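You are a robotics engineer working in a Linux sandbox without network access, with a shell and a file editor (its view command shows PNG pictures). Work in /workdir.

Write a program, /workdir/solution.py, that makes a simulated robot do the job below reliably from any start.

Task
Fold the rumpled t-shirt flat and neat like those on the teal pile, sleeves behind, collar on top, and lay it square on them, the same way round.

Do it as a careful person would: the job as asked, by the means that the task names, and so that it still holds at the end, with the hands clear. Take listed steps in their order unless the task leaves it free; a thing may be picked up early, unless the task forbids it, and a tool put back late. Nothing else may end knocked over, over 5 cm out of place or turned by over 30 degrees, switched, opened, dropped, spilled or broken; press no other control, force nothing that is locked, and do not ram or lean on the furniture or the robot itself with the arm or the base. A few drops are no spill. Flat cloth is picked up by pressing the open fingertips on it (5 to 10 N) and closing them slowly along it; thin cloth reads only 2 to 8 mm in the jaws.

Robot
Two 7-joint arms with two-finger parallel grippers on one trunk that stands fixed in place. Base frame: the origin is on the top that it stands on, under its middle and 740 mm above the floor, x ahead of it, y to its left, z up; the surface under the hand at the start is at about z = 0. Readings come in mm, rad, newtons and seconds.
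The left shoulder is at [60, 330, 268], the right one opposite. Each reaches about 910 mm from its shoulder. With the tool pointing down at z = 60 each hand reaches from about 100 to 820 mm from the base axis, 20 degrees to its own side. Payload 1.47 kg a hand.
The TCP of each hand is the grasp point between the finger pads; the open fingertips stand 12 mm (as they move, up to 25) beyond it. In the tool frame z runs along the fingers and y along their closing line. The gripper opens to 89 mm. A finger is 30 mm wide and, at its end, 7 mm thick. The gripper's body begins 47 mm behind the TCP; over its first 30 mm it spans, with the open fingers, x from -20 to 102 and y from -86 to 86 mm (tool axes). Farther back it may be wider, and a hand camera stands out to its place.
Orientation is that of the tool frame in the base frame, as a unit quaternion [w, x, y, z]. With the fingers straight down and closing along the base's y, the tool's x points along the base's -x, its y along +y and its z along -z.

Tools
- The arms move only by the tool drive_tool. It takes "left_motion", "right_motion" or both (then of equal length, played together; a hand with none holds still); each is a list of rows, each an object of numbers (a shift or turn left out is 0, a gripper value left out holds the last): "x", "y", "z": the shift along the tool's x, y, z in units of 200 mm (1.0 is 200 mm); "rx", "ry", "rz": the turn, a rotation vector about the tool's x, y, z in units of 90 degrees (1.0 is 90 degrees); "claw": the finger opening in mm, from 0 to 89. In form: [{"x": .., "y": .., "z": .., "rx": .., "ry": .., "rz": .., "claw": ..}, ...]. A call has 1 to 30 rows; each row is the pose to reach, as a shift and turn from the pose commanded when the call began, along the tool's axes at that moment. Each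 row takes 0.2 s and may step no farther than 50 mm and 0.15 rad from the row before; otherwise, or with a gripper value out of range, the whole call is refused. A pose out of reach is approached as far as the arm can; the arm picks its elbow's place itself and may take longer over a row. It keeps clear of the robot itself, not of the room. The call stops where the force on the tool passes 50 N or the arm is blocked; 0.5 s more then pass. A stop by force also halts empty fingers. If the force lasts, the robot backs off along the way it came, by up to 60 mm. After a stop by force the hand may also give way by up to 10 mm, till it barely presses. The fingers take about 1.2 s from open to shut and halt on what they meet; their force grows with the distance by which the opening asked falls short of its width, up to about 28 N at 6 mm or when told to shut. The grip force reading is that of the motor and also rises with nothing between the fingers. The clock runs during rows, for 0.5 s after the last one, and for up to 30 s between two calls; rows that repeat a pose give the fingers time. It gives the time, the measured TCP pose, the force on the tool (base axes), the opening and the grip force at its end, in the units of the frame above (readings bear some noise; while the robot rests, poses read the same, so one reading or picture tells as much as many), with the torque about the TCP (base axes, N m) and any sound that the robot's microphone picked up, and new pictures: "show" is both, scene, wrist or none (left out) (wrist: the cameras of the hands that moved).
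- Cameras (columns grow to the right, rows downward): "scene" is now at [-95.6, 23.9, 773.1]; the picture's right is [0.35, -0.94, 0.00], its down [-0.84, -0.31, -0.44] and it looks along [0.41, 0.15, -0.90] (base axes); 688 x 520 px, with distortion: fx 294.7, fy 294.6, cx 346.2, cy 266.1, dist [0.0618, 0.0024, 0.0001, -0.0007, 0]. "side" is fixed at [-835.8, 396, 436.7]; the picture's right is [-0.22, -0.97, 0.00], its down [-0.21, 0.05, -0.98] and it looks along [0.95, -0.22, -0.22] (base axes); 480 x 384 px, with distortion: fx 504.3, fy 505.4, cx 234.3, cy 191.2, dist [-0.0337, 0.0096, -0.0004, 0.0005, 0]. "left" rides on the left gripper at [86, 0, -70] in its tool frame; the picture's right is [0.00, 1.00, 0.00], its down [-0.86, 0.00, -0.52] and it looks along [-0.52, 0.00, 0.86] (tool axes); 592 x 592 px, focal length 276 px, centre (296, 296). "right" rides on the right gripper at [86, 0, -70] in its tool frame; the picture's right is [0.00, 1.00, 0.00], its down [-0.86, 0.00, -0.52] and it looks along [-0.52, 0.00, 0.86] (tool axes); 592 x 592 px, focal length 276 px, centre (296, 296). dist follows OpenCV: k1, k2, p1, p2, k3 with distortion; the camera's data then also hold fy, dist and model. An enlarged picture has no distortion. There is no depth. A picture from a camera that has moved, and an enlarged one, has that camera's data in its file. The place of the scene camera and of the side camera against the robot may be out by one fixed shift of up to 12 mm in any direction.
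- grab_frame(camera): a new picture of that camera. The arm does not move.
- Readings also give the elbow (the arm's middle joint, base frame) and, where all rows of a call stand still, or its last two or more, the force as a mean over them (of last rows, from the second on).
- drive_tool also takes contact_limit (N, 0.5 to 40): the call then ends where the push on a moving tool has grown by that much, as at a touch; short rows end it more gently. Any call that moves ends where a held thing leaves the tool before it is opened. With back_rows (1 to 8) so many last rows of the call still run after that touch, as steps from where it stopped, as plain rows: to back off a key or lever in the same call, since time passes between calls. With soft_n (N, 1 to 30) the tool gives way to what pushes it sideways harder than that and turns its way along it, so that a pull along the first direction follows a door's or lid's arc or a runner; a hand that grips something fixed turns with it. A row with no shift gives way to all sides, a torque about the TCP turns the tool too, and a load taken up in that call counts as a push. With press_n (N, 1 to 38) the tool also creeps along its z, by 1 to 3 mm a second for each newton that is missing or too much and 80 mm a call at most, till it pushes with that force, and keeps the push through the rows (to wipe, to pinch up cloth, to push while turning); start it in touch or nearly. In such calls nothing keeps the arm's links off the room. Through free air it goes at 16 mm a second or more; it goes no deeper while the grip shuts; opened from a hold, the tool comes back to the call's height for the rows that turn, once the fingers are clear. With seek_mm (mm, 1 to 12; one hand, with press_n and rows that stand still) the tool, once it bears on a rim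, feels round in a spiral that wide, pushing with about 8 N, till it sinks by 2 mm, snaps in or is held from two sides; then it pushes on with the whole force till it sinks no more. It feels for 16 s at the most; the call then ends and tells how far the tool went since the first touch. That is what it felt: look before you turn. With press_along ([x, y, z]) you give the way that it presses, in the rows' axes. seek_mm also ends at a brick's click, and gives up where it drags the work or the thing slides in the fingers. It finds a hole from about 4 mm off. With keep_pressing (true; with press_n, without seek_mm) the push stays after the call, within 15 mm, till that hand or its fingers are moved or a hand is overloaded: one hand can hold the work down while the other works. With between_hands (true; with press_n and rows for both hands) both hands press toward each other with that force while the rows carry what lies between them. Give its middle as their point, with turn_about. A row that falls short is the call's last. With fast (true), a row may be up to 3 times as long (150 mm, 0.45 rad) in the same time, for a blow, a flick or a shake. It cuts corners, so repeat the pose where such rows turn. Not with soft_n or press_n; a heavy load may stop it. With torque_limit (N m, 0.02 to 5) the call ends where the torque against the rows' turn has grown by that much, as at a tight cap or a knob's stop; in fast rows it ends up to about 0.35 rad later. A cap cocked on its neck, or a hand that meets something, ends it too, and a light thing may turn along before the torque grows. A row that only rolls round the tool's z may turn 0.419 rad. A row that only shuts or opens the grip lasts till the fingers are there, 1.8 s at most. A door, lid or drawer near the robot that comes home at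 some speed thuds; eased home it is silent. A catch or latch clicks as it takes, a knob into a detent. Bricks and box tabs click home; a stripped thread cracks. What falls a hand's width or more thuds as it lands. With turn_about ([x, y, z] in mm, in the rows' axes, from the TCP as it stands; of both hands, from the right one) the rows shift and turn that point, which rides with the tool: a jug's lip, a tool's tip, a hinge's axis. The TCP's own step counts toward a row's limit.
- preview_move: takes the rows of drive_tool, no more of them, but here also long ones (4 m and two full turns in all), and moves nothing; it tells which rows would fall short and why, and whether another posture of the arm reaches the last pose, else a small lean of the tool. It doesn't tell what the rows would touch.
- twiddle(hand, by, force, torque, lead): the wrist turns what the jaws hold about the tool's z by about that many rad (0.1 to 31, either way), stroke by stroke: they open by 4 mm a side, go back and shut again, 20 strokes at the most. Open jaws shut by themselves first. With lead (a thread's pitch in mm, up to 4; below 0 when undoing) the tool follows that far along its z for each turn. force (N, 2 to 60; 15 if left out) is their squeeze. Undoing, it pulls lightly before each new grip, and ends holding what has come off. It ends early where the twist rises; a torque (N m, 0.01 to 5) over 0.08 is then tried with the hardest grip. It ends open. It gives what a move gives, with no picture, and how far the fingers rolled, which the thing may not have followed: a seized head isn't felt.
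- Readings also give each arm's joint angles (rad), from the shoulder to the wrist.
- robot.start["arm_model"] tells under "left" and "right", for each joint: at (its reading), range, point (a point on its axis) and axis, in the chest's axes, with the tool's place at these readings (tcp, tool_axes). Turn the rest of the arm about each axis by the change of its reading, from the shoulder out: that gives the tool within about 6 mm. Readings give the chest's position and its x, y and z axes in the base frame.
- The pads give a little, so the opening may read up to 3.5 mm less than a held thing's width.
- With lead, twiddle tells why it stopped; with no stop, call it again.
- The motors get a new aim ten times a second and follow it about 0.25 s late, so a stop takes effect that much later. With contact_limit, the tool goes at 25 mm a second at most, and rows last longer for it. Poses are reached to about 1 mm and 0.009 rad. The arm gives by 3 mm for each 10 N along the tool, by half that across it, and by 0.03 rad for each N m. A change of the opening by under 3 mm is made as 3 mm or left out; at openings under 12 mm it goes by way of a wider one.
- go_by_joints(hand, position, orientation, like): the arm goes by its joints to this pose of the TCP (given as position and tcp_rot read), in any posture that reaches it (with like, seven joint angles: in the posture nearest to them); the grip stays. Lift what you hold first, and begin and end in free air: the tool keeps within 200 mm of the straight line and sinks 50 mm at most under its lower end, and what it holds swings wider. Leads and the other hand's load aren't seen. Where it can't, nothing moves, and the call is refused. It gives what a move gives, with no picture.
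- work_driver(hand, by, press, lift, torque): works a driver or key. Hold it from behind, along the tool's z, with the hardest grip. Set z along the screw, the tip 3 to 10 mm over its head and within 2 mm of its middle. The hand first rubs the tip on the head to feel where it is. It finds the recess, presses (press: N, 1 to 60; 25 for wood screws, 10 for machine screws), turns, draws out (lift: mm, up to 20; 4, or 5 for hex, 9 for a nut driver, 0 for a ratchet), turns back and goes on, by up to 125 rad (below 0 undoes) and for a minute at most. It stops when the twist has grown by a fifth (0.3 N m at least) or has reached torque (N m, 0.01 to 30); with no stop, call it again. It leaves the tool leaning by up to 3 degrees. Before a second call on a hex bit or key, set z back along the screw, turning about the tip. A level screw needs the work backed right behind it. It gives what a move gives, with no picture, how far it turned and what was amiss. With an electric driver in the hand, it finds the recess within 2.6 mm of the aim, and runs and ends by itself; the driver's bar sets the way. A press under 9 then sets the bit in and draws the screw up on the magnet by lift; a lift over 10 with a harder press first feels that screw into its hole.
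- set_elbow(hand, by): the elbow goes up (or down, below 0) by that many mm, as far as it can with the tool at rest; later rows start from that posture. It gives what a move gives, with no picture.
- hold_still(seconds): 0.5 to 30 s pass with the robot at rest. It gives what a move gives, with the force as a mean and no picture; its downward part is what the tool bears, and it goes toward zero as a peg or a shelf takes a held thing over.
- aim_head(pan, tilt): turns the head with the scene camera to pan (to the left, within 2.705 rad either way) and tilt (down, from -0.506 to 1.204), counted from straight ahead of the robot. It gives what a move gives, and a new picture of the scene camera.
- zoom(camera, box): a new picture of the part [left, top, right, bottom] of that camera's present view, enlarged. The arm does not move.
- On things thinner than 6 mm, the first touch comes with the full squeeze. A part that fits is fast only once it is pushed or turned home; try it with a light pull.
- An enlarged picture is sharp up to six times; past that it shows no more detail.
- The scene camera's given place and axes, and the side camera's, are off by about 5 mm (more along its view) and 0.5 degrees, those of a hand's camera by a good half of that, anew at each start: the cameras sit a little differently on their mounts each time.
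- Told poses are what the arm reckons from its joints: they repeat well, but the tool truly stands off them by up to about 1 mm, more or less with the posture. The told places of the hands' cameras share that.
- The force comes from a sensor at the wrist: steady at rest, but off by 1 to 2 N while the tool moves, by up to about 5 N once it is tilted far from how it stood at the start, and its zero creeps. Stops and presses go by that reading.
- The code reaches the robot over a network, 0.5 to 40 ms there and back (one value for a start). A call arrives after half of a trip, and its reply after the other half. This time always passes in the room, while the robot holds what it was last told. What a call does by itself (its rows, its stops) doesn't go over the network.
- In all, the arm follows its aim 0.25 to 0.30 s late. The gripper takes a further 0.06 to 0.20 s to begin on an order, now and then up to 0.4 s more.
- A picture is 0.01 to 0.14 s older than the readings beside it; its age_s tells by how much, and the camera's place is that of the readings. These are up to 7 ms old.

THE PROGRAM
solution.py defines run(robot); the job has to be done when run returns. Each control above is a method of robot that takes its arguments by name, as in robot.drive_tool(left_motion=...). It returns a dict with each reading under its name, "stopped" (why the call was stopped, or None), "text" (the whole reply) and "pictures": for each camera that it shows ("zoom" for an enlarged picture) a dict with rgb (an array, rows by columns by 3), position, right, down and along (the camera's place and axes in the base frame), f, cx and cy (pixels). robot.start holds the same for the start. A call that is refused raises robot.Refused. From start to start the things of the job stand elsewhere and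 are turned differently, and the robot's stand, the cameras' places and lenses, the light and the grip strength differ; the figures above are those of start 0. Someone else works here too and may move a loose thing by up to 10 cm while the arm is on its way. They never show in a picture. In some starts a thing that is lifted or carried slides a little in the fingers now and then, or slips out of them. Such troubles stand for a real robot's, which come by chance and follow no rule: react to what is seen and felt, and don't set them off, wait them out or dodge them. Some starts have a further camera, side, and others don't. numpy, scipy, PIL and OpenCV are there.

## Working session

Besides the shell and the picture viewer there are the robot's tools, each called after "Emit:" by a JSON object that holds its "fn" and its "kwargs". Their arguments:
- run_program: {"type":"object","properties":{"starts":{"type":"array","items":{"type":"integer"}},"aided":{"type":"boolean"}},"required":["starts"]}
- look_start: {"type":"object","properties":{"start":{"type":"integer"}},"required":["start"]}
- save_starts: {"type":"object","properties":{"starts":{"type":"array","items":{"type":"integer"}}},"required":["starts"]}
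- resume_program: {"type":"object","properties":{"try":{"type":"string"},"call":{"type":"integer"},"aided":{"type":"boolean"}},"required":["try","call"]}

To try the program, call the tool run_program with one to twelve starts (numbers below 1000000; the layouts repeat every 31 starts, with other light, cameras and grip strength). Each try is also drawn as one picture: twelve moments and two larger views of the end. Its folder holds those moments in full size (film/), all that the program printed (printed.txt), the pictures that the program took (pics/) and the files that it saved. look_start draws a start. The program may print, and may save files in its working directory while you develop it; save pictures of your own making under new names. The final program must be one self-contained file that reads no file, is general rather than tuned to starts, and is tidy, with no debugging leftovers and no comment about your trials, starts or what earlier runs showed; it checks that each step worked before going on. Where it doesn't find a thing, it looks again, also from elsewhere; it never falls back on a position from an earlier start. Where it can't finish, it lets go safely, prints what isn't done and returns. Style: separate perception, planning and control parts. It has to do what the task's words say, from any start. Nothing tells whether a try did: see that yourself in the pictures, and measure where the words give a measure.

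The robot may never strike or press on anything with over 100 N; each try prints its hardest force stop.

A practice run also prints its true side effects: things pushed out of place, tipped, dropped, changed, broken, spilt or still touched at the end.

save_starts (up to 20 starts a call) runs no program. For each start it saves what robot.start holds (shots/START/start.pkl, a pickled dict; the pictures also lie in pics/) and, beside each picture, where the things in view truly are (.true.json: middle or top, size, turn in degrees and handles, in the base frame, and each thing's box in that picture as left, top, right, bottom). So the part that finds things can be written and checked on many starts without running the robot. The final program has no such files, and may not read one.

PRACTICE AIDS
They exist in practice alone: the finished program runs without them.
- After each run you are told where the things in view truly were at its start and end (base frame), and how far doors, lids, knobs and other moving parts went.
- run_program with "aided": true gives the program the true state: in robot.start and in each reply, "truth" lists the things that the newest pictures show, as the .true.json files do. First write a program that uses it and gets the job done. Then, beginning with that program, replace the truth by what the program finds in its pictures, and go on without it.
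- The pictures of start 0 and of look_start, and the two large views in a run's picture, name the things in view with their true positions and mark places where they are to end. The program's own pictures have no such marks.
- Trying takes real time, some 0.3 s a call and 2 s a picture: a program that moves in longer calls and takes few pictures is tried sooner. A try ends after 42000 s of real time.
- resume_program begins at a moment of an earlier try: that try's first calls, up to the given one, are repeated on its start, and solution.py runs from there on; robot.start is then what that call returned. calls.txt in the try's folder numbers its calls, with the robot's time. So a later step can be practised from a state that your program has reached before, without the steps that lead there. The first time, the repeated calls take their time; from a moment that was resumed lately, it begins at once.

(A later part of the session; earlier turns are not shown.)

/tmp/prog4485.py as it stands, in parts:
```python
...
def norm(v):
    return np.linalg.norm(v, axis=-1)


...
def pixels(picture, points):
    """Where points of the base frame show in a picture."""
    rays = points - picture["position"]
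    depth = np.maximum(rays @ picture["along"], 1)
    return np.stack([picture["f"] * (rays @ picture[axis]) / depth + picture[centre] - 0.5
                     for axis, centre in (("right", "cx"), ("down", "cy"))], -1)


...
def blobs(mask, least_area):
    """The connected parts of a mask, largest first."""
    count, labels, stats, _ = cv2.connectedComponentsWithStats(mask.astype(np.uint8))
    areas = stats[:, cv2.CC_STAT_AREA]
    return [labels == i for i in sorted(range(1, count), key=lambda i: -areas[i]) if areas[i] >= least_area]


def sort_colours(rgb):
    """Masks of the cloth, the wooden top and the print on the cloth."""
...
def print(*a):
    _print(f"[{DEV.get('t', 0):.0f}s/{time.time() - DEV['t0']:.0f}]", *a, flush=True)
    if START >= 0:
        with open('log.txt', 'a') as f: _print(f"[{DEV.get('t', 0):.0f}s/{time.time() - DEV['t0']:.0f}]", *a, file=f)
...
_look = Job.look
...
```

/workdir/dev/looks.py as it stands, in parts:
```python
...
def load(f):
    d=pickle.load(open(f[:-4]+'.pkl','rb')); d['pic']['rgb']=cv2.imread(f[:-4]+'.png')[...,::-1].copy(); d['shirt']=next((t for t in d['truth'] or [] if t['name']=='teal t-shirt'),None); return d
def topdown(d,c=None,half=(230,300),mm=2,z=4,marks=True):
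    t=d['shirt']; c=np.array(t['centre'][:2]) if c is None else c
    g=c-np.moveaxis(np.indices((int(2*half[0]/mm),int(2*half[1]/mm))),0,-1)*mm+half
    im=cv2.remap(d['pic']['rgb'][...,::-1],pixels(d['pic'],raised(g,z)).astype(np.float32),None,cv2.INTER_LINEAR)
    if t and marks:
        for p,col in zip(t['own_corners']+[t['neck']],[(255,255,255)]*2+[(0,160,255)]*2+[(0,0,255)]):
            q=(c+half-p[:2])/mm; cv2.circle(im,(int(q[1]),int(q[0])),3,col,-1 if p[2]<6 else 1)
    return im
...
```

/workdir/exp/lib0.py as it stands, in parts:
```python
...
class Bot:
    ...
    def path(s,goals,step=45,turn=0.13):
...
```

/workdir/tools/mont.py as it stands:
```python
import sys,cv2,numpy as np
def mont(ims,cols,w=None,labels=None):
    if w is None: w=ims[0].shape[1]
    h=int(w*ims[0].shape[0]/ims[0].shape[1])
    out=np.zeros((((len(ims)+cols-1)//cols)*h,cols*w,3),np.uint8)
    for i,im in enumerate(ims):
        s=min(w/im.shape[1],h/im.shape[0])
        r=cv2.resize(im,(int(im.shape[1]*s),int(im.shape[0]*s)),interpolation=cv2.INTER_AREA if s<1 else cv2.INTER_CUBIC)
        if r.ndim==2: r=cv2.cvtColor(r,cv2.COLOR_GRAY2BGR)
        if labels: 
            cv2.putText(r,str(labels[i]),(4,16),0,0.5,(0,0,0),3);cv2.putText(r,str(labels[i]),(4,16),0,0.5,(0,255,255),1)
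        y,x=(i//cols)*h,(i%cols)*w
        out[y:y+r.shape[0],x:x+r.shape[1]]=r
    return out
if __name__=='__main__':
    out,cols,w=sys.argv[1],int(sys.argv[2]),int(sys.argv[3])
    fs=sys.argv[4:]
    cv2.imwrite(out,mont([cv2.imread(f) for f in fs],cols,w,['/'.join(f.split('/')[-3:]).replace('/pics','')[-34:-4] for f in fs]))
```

View /workdir/view/a.png

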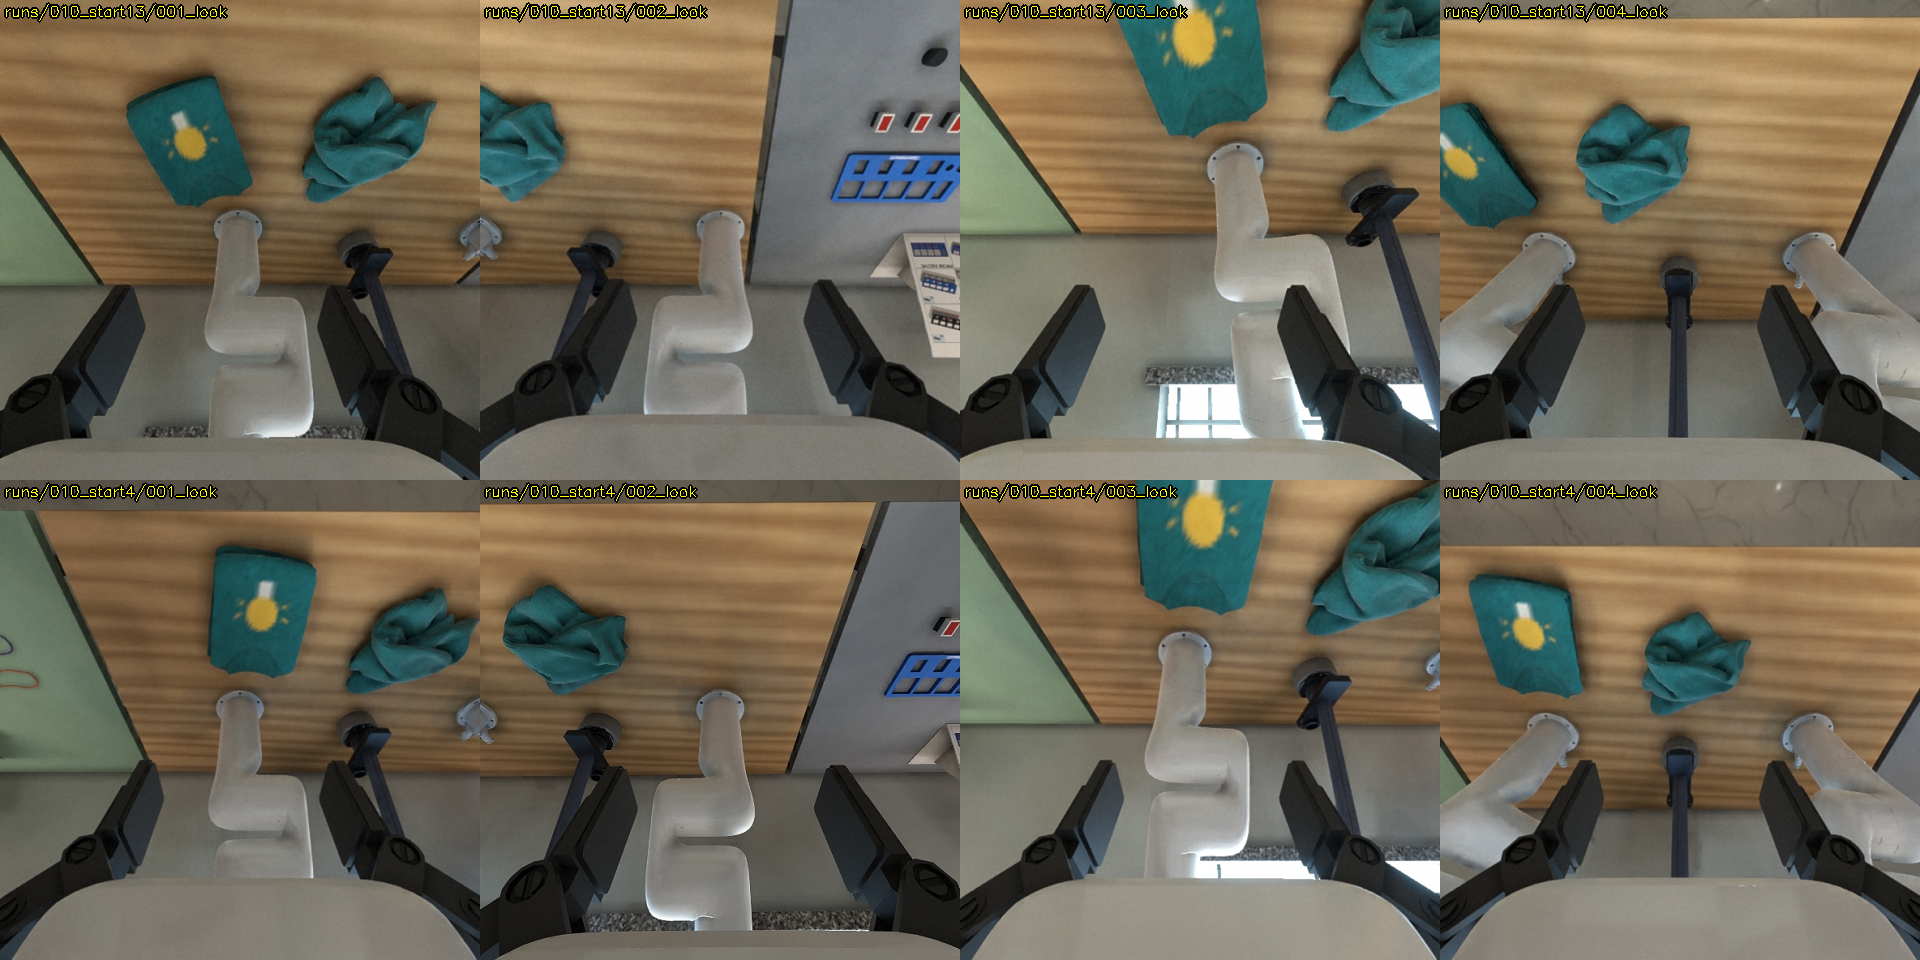

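```bash
cd /workdir; for s in 0 1 2 3 7 12 22 25 28 29; do echo "=== $s"; grep -B3 -A2 "stopped:\|Trying again" runs/010_start$s/log.txt | grep -v "truth\|out of reach" | grep -A3 -B3 "50 N\|passed\|left the tool\|Trying again" | cut -c1-230; done | head -120
```

```text
=== 0
[22s/58]       cheat neck [194. 284.] 58 fit 11.3
[22s/59] ERRAND draw out ('left',) pinch [286.  68.   0.] -36 0 landing [332.  29. 545.] [332. 549.  25.] -90 {'left': 0}
[37s/381]    pinched l: [285.  67.   4.] o=24.5 F=[-1.7, 1.6, 7.5] r: [ 380. -399.  385.] o=88.7 F=[-0.1, -0.1, 0.1]
[37s/381] Trying again: a hand has no cloth
[38s/422]    stopped: stopped in row 4 (left hand): the held thing left the tool; the commanded pose is now the measured one
[46s/455] shirt at [199. 163.] area 380 seen 0.83 len 270 neck [292. 116.] 3 fit 7.5 up False prints [] hem [[285.0, 71.0], [145.0, 52.0]] fit 8.8
[46s/455]       cheat neck [199. 283.] 57 fit 11.1
[46s/456] ERRAND draw out ('left',) pinch [140.  45.   0.] -142 0 landing [332.  29. 545.] [332. 549.  25.] -90 {'left': 1}
[55s/588]    stopped: stopped in row 10 (left hand): the held thing left the tool; the commanded pose is now the measured one
[55s/588]    pinched l: [139.  46.  18.] o=12.9 F=[-1.3, 1.9, 4.9] r: [ 380. -399.  385.] o=88.7 F=[-0.1, -0.1, -0.1]
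[59s/611]    held l: [333.  28. 544.] o=11.9 F=[0.3, 0.3, 0.4] r: [ 380. -399.  385.] o=88.7 F=[-0.2, 0.1, -0.2]
--
[80s/674]       cheat neck [199. 283.] 57 fit 11.1
[80s/675] ERRAND draw out ('left',) pinch [136.  44.   0.] -143 0 landing [332.  29. 545.] [332. 549.  25.] -90 {'left': 1}
[86s/699]    stopped: stopped in row 6 (left hand): the force on the tool passed its limit at 50 N (the readings are from after the stop); the commanded pose is now the measured one
[86s/699] Trying again: stopped in row 6 (left hand): the force on the tool passed its limit at 50 N (the readings are from after the stop); the commanded pose is now the measured one
[96s/742] shirt at [198. 173.] area 360 seen 0.94 len 268 neck [291. 128.] 5 fit 7.5 up False prints [] hem [[220.0, 248.0], [288.0, 79.0]] fit 10.0
[96s/742]       cheat neck [196. 284.] 58 fit 11.0
[96s/743] ERRAND draw out ('left',) pinch [291.  70.   0.] -34 0 landing [332.  29. 545.] [332. 549.  25.] -90 {'left': 0}
[101s/768]    stopped: stopped in row 6 (left hand): the force on the tool passed its limit at 50 N (the readings are from after the stop); the commanded pose is now the measured one
[101s/768] Trying again: stopped in row 6 (left hand): the force on the tool passed its limit at 50 N (the readings are from after the stop); the commanded pose is now the measured one
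[110s/805] shirt at [198. 173.] area 360 seen 0.94 len 268 neck [291. 124.] 5 fit 7.6 up False prints [] hem [[220.0, 247.0], [287.0, 77.0]] fit 10.0
[110s/805]       cheat neck [195. 284.] 58 fit 11.0
[110s/805] ERRAND draw out ('left',) pinch [291.  70.   0.] -34 0 landing [332.  29. 545.] [332. 549.  25.] -90 {'left': 0}
[115s/834]    stopped: stopped in row 6 (left hand): the force on the tool passed its limit at 50 N (the readings are from after the stop); the commanded pose is now the measured one
[115s/834] Trying again: stopped in row 6 (left hand): the force on the tool passed its limit at 50 N (the readings are from after the stop); the commanded pose is now the measured one
[124s/872] shirt at [199. 173.] area 359 seen 0.96 len 268 neck [291. 126.] 5 fit 7.5 up False prints [] hem [[219.0, 248.0], [287.0, 76.0]] fit 10.0
[124s/872]       cheat neck [196. 284.] 58 fit 11.0
[124s/873] ERRAND draw out ('left',) pinch [291.  70.   0.] -34 0 landing [332.  29. 545.] [332. 549.  25.] -90 {'left': 0}
[129s/899]    stopped: stopped in row 6 (left hand): the force on the tool passed its limit at 50 N (the readings are from after the stop); the commanded pose is now the measured one
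[129s/899] Trying again: stopped in row 6 (left hand): the force on the tool passed its limit at 50 N (the readings are from after the stop); the commanded pose is now the measured one
[137s/940] shirt at [199. 173.] area 362 seen 0.92 len 269 neck [294. 122.] 5 fit 7.7 up False prints [] hem [[218.0, 248.0], [289.0, 77.0]] fit 9.9
--
[172s/1864] ERRAND spread ('left', 'right') pinch [359. 408.   0.] 98 342 landing [458. 304. 325.] [168. 304.  25.] 90 {'left': 0, 'right': 1}
=== 1
[232s/3803]       cheat neck [455. 164.] -4 fit 7.1
[239s/3824] pile (array([ 295.7, -226.6]), np.float64(2.4), [('left', 1), ('right', 1)]) [([290.0, -231.0, 31.0], 2.0), ([289.0, -239.0, 10.0], -1.0)]
[239s/3824] ERRAND stack ('left', 'right') pinch [355. 267.   0.] -4 142 landing [ 283. -127.  427.] [ 283. -127.   50.] 2 {'left': 0, 'right': 0}
[245s/3846] Trying again: go_by_joints was refused: it found no way there; nothing moved
[251s/3866] shirt at [353. 160.] area 764 seen 1.00 len 476 neck [442.  86.] -12 fit 5.1 up False prints [[-121.0, 67.0]] hem [[266.0, 46.0], [302.0, 350.0]] fit 4.3
=== 2
=== 3
=== 7
=== 12
=== 22
--
[105s/1707]       cheat neck [ 163. -380.] -166 fit 8.1
[105s/1708] ERRAND draw out ('right',) pinch [ 183. -456.    0.] -98 0 landing [332.  69. 545.] [ 332. -451.   25.] -90 {'right': 0}
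[115s/1757]    stopped: stopped in row 8 (right hand): the held thing left the tool; the commanded pose is now the measured one
[115s/1757]    pinched l: [380. 400. 385.] o=39.1 F=[-0.3, 0.1, -0.1] r: [ 182. -452.    5.] o=37.1 F=[-0.1, -0.5, 0.0]
[115s/1757] Trying again: a hand has no cloth
[122s/1799] shirt at [ 263. -213.] area 712 seen 0.92 len 522 neck [ 152. -296.] -176 fit 6.6 up False prints [] hem [[169.0, -302.0], [184.0, 24.0]] fit 6.1
[122s/1799]       cheat neck [ 163. -382.] -166 fit 8.3
[122s/1800] ERRAND draw out ('right',) pinch [179.  31.   0.] 102 0 landing [332.  69. 545.] [ 332. -451.   25.] 90 {'right': 0}
[132s/1905]    stopped: stopped in row 9 (right hand): the held thing left the tool; the commanded pose is now the measured one
[132s/1905]    pinched l: [380. 400. 385.] o=39.1 F=[0.1, 0.0, -0.2] r: [179.  32.   0.] o=24.9 F=[-0.5, -1.0, 1.3]
[132s/1905] Trying again: a hand has no cloth
[139s/1954] shirt at [ 263. -213.] area 714 seen 0.93 len 521 neck [ 152. -294.] -176 fit 6.2 up False prints [] hem [[179.0, -356.0], [177.0, 13.0]] fit 6.2
--
[207s/3270]    held l: [435.  53. 325.] o=4.1 F=[0.0, -2.0, -0.4] r: [ 436. -465.  324.] o=3.2 F=[0.1, 1.4, 0.0]
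[211s/3391]    held l: [193.  52.  55.] o=4.1 F=[-0.2, -1.2, -0.2] r: [ 191. -465.   56.] o=3.2 F=[0.0, 1.3, 0.1]
[212s/3424]    stopped: stopped in row 1 (left hand): the force on the tool passed its limit at 50 N (the readings are from after the stop); the commanded pose is now the measured one
[212s/3424] Trying again: stopped in row 1 (left hand): the force on the tool passed its limit at 50 N (the readings are from after the stop); the commanded pose is now the measured one
[227s/3533] shirt at [ 243. -200.] area 604 seen 0.92 len 499 neck [ 131. -110.] -177 fit 6.9 up False prints [] hem [[190.0, -399.0], [146.0, -34.0]] fit 5.8
--
[259s/4393] ERRAND spread ('left', 'right') pinch [ 308. -304.    0.] 99 404 landing [ 435. -206.  325.] [ 190. -206.   25.] 90 {'left': 0, 'right': 1}
=== 25
=== 28
[50s/597]       cheat neck [ 323. -374.] -149 fit 11.2
[50s/599] ERRAND spread ('left', 'right') pinch [ 316. -173.    0.] 94 393 landing [ 458. -147.  325.] [ 168. -147.   25.] 90 {'left': 1, 'right': 1}
[61s/702]    stopped: stopped in row 8 (right hand): the held thing left the tool; the commanded pose is now the measured one
[61s/702]    pinched l: [304.  21.   2.] o=32.9 F=[0.2, 0.2, 1.6] r: [ 330. -366.    3.] o=33.6 F=[-0.5, 0.1, 0.3]
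[61s/702] Trying again: a hand has no cloth
[69s/748] shirt at [ 325. -174.] area 529 seen 1.00 len 429 neck [244. -96.] 174 fit 5.3 up False prints [] hem [[331.0, -362.0], [254.0, -151.0]] fit 7.7
--
[103s/1555] ERRAND spread ('left', 'right') pinch [ 306. -163.    0.] 98 427 landing [ 458. -147.  325.] [ 168. -147.   25.] 90 {'left': 1, 'right': 1}
=== 29
--
[439s/7370]       cheat neck [ 186. -462.] -97 fit 7.0
[439s/7371] ERRAND draw out ('right',) pinch [ 136. -459.    0.] -110 0 landing [332.  50. 545.] [ 332. -470.   25.] -90 {'right': 0}
[456s/7457]    stopped: stopped in row 8 (right hand): the held thing left the tool; the commanded pose is now the measured one
[456s/7457]    pinched l: [381. 400. 385.] o=88.8 F=[-0.2, -0.3, 0.0] r: [ 138. -455.    6.] o=34.4 F=[-0.2, 0.4, 0.6]
[456s/7457] Trying again: a hand has no cloth
[458s/7475] The shirt is not folded on the pile: the shirt would not come out neat
```

```bash
cd /workdir; python dev/looks.py view/a.png 7 010 1 2 3 7 12 22 25 28 29; python -c "
import cv2; im=cv2.imread('view/a.png'); print(im.shape)"
```

```text
(2530, 2100, 3)
```

View /workdir/view/a.png

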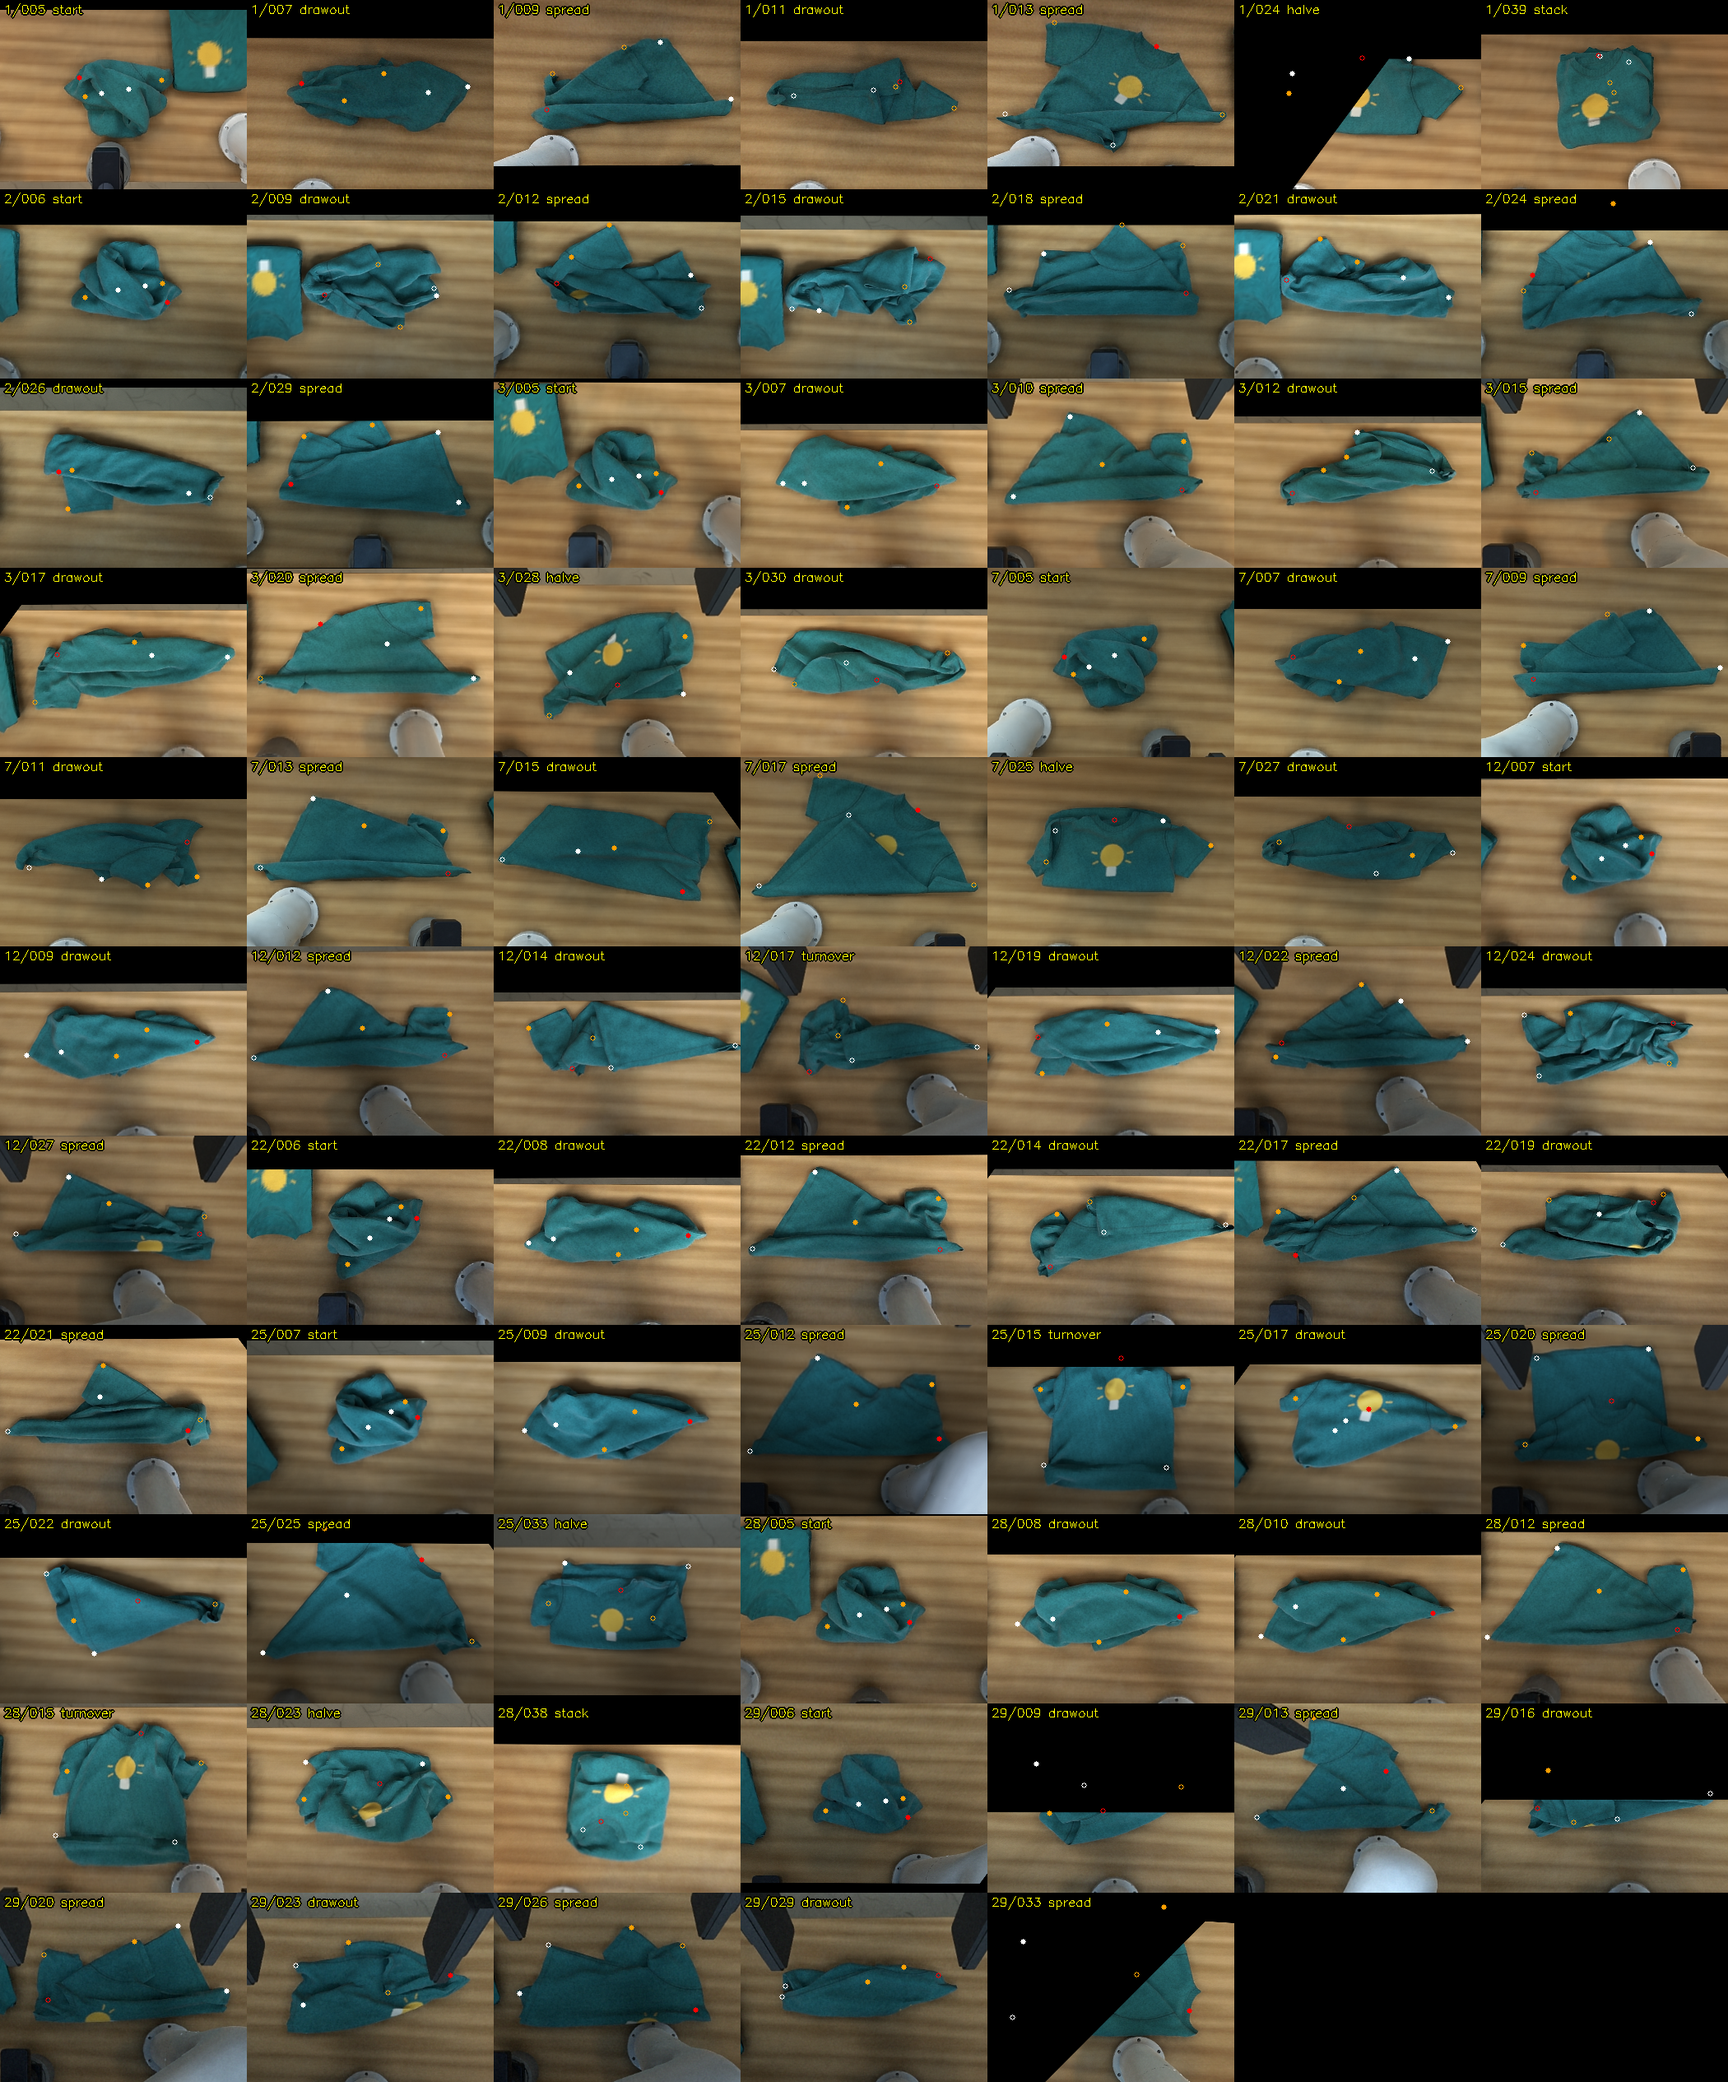

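```bash
cd /workdir; cat > /tmp/p1.py <<'E'
import sys; sys.path.insert(0,'/workdir/dev'); from looks import *
ims=[];lab=[]
for n in ['25/015','28/015','7/025','1/013','1/005','25/033']:
    s,k=n.split('/'); d=load(f'/workdir/runs/010_start{s}/{k}_look.png'); im=topdown(d,half=(220,260),mm=1,marks=False)
    cl,wood,ink=sort_colours(d['pic']['rgb']); e=dict(d,pic=dict(d['pic'],rgb=(np.dstack([ink,cl,wood])*200).astype(np.uint8))); m=topdown(e,half=(220,260),mm=1,marks=False)
    ims+=[np.clip(im*1.4,0,255).astype(np.uint8),m]; lab+=[n,'']
cv2.imwrite('/workdir/view/a.png',mont(ims,4,500,lab))
E
python /tmp/p1.py
```

```text
(no output)
```

View /workdir/view/a.png

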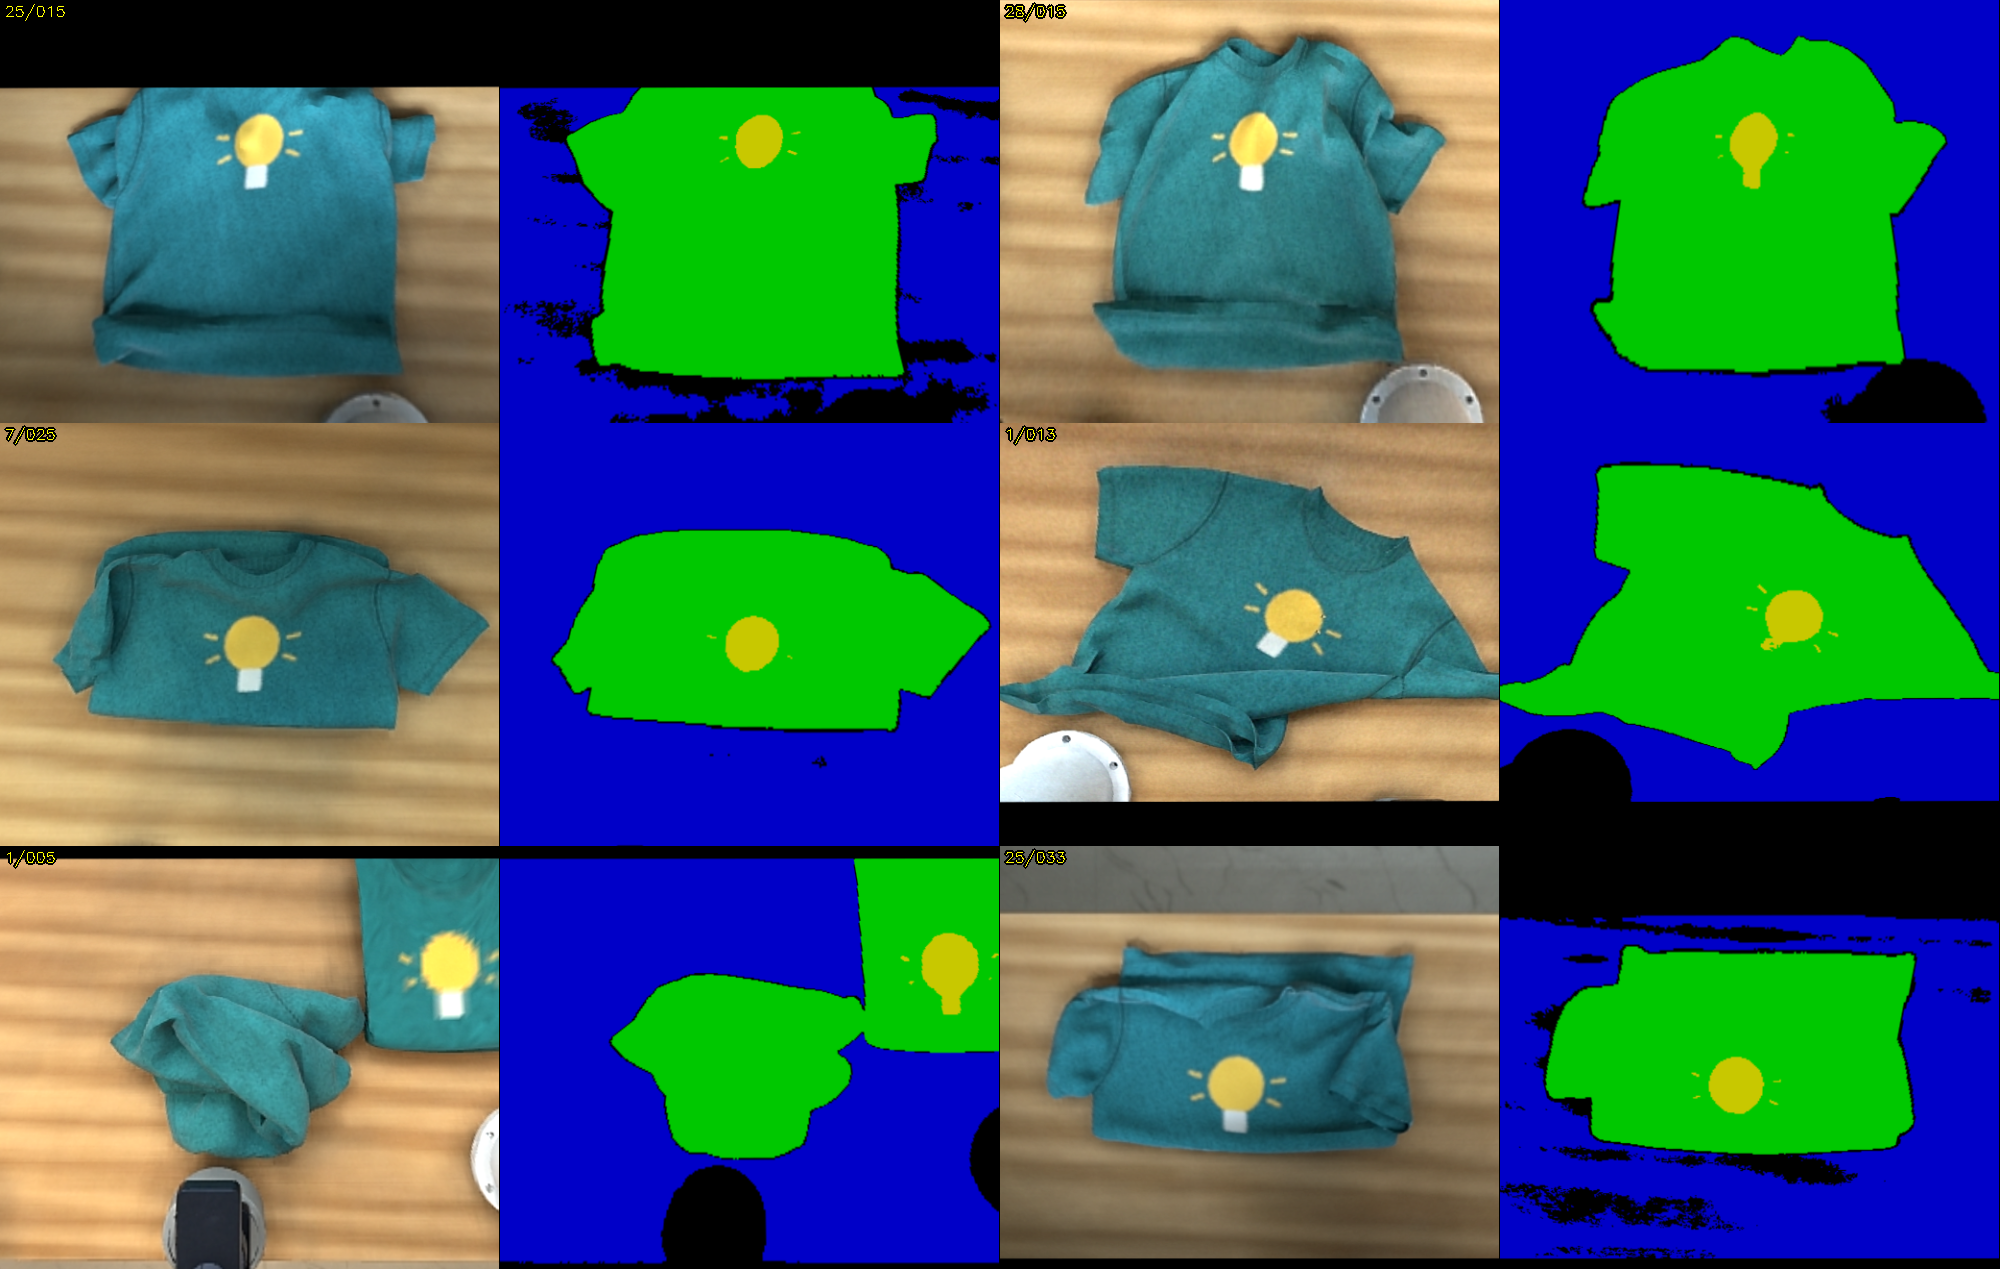

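```bash
cd /workdir; cat > /tmp/p2.py <<'E'
import sys; sys.path.insert(0,'/workdir/dev'); from looks import *
def yellow(rgb):
    cl,wood,ink=sort_colours(rgb); s=cv2.GaussianBlur(rgb,(0,0),.7).astype(float); y=ink&(s[...,0]>1.35*s[...,2]); return blobs(y,150)
ims=[]
for s in (1,7,25,28,3):
    fs=sorted(glob.glob(f'/workdir/runs/010_start{s}/*halve_scene.png'))[:2]
    for f in fs[1:]:
        d=load(f); p=d['pic']; t=d['shirt']; C=np.array(t['own_corners']); N=np.array(t['neck']); ims.append(p['rgb'][...,::-1].copy())
        print(s,t['own_corners'],t['neck'],t['top_z'],'hemw',norm(C[0]-C[1]).round(),'hem-neck',norm(C[:2].mean(0)-N).round())
        for q in pixels(p,np.r_[C,N[None]]): cv2.circle(ims[-1],tuple(int(v) for v in q),3,(0,0,255),-1)
        for b in yellow(p['rgb']):
            v,u=np.array(np.nonzero(b)).mean(1); r=np.array(p['along'])+(u+.5-p['cx'])/p['f']*np.array(p['right'])+(v+.5-p['cy'])/p['f']*np.array(p['down']); o=np.array(p['position'])
            x=t['centre'][0]; P=o+r*(x-o[0])/r[0]; print('   print',P.round(),'from hem',(P[2]-C[:2,2].mean()).round())
cv2.imwrite('/workdir/view/a.png',mont(ims,3,660))
for n in ['1/013','7/025','25/015','28/015','25/033','7/017']:
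    s,k=n.split('/'); d=load(f'/workdir/runs/010_start{s}/{k}_look.png'); p=d['pic']; t=d['shirt']
    for b in yellow(p['rgb']):
        v,u=np.array(np.nonzero(b)).mean(1); r=np.array(p['along'])+(u+.5-p['cx'])/p['f']*np.array(p['right'])+(v+.5-p['cy'])/p['f']*np.array(p['down']); o=np.array(p['position']); P=o+r*(4-o[2])/r[2]
        print(n,P.round(),'neck',t['neck'],norm(P[:2]-t['neck'][:2]).round(),t['own_corners'])
E
python /tmp/p2.py
```

```text
1 [[393.0, 322.0, 19.0], [431.0, 64.0, 20.0], [382.0, -15.0, 324.0], [464.0, 366.0, 323.0]] [470.0, 172.0, 373.0] 406.0 hemw 261.0 hem-neck 359.0
   print [ 443. -363. -353.] from hem -373.0
   print [443. 169. 311.] from hem 291.0
7 [[387.0, 321.0, 19.0], [418.0, 70.0, 21.0], [412.0, -24.0, 336.0], [443.0, 392.0, 322.0]] [466.0, 195.0, 353.0] 405.0 hemw 253.0 hem-neck 339.0
   print [440. 198. 304.] from hem 284.0
25 [[455.0, -121.0, 17.0], [451.0, -407.0, 13.0], [385.0, -327.0, 322.0], [479.0, -52.0, 320.0]] [405.0, -236.0, 375.0] 407.0 hemw 286.0 hem-neck 364.0
   print [ 442. -232.  293.] from hem 278.0
28 [[389.0, -14.0, 28.0], [393.0, -308.0, 39.0], [408.0, -331.0, 319.0], [455.0, 2.0, 330.0]] [470.0, -189.0, 323.0] 404.0 hemw 294.0 hem-neck 301.0
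   print [422. 265. -79.] from hem -112.0
   print [ 422. -160.  294.] from hem 260.0
3 [[176.0, -412.0, 24.0], [133.0, -130.0, 95.0], [130.0, -87.0, 403.0], [219.0, -449.0, 303.0]] [195.0, -266.0, 359.0] 411.0 hemw 294.0 hem-neck 302.0
   print [164.  80. 299.] from hem 240.0
1/013 [ 266. -258.    4.] neck [333.0, 33.0, 2.0] 299.0 [[168.0, 401.0, 35.0], [92.0, 138.0, 24.0], [166.0, -127.0, 19.0], [391.0, 281.0, 8.0]]
1/013 [234.  97.   4.] neck [333.0, 33.0, 2.0] 118.0 [[168.0, 401.0, 35.0], [92.0, 138.0, 24.0], [166.0, -127.0, 19.0], [391.0, 281.0, 8.0]]
7/025 [342. 202.   4.] neck [427.0, 195.0, 8.0] 85.0 [[401.0, 340.0, 9.0], [426.0, 77.0, 2.0], [365.0, -38.0, 1.0], [326.0, 361.0, 30.0]]
7/025 [ 233. -276.    4.] neck [427.0, 195.0, 8.0] 509.0 [[401.0, 340.0, 9.0], [426.0, 77.0, 2.0], [365.0, -38.0, 1.0], [326.0, 361.0, 30.0]]
25/015 [ 383. -212.    4.] neck [458.0, -227.0, 10.0] 76.0 [[197.0, -39.0, 15.0], [191.0, -338.0, 10.0], [387.0, -378.0, 1.0], [382.0, -31.0, 1.0]]
28/015 [348. 237.   4.] neck [437.0, -200.0, 16.0] 446.0 [[189.0, 8.0, 17.0], [173.0, -282.0, 17.0], [364.0, -346.0, 7.0], [344.0, -21.0, 1.0]]
28/015 [ 354. -162.    4.] neck [437.0, -200.0, 16.0] 91.0 [[189.0, 8.0, 17.0], [173.0, -282.0, 17.0], [364.0, -346.0, 7.0], [344.0, -21.0, 1.0]]
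25/033 [ 318. -222.    4.] neck [393.0, -245.0, 20.0] 78.0 [[458.0, -108.0, 4.0], [451.0, -409.0, 9.0], [324.0, -322.0, 15.0], [360.0, -68.0, 9.0]]
7/017 [ 239. -274.    4.] neck [340.0, 37.0, 2.0] 327.0 [[156.0, 423.0, 8.0], [327.0, 205.0, 16.0], [158.0, -99.0, 20.0], [423.0, 275.0, 6.0]]
7/017 [259. 110.   4.] neck [340.0, 37.0, 2.0] 109.0 [[156.0, 423.0, 8.0], [327.0, 205.0, 16.0], [158.0, -99.0, 20.0], [423.0, 275.0, 6.0]]
```

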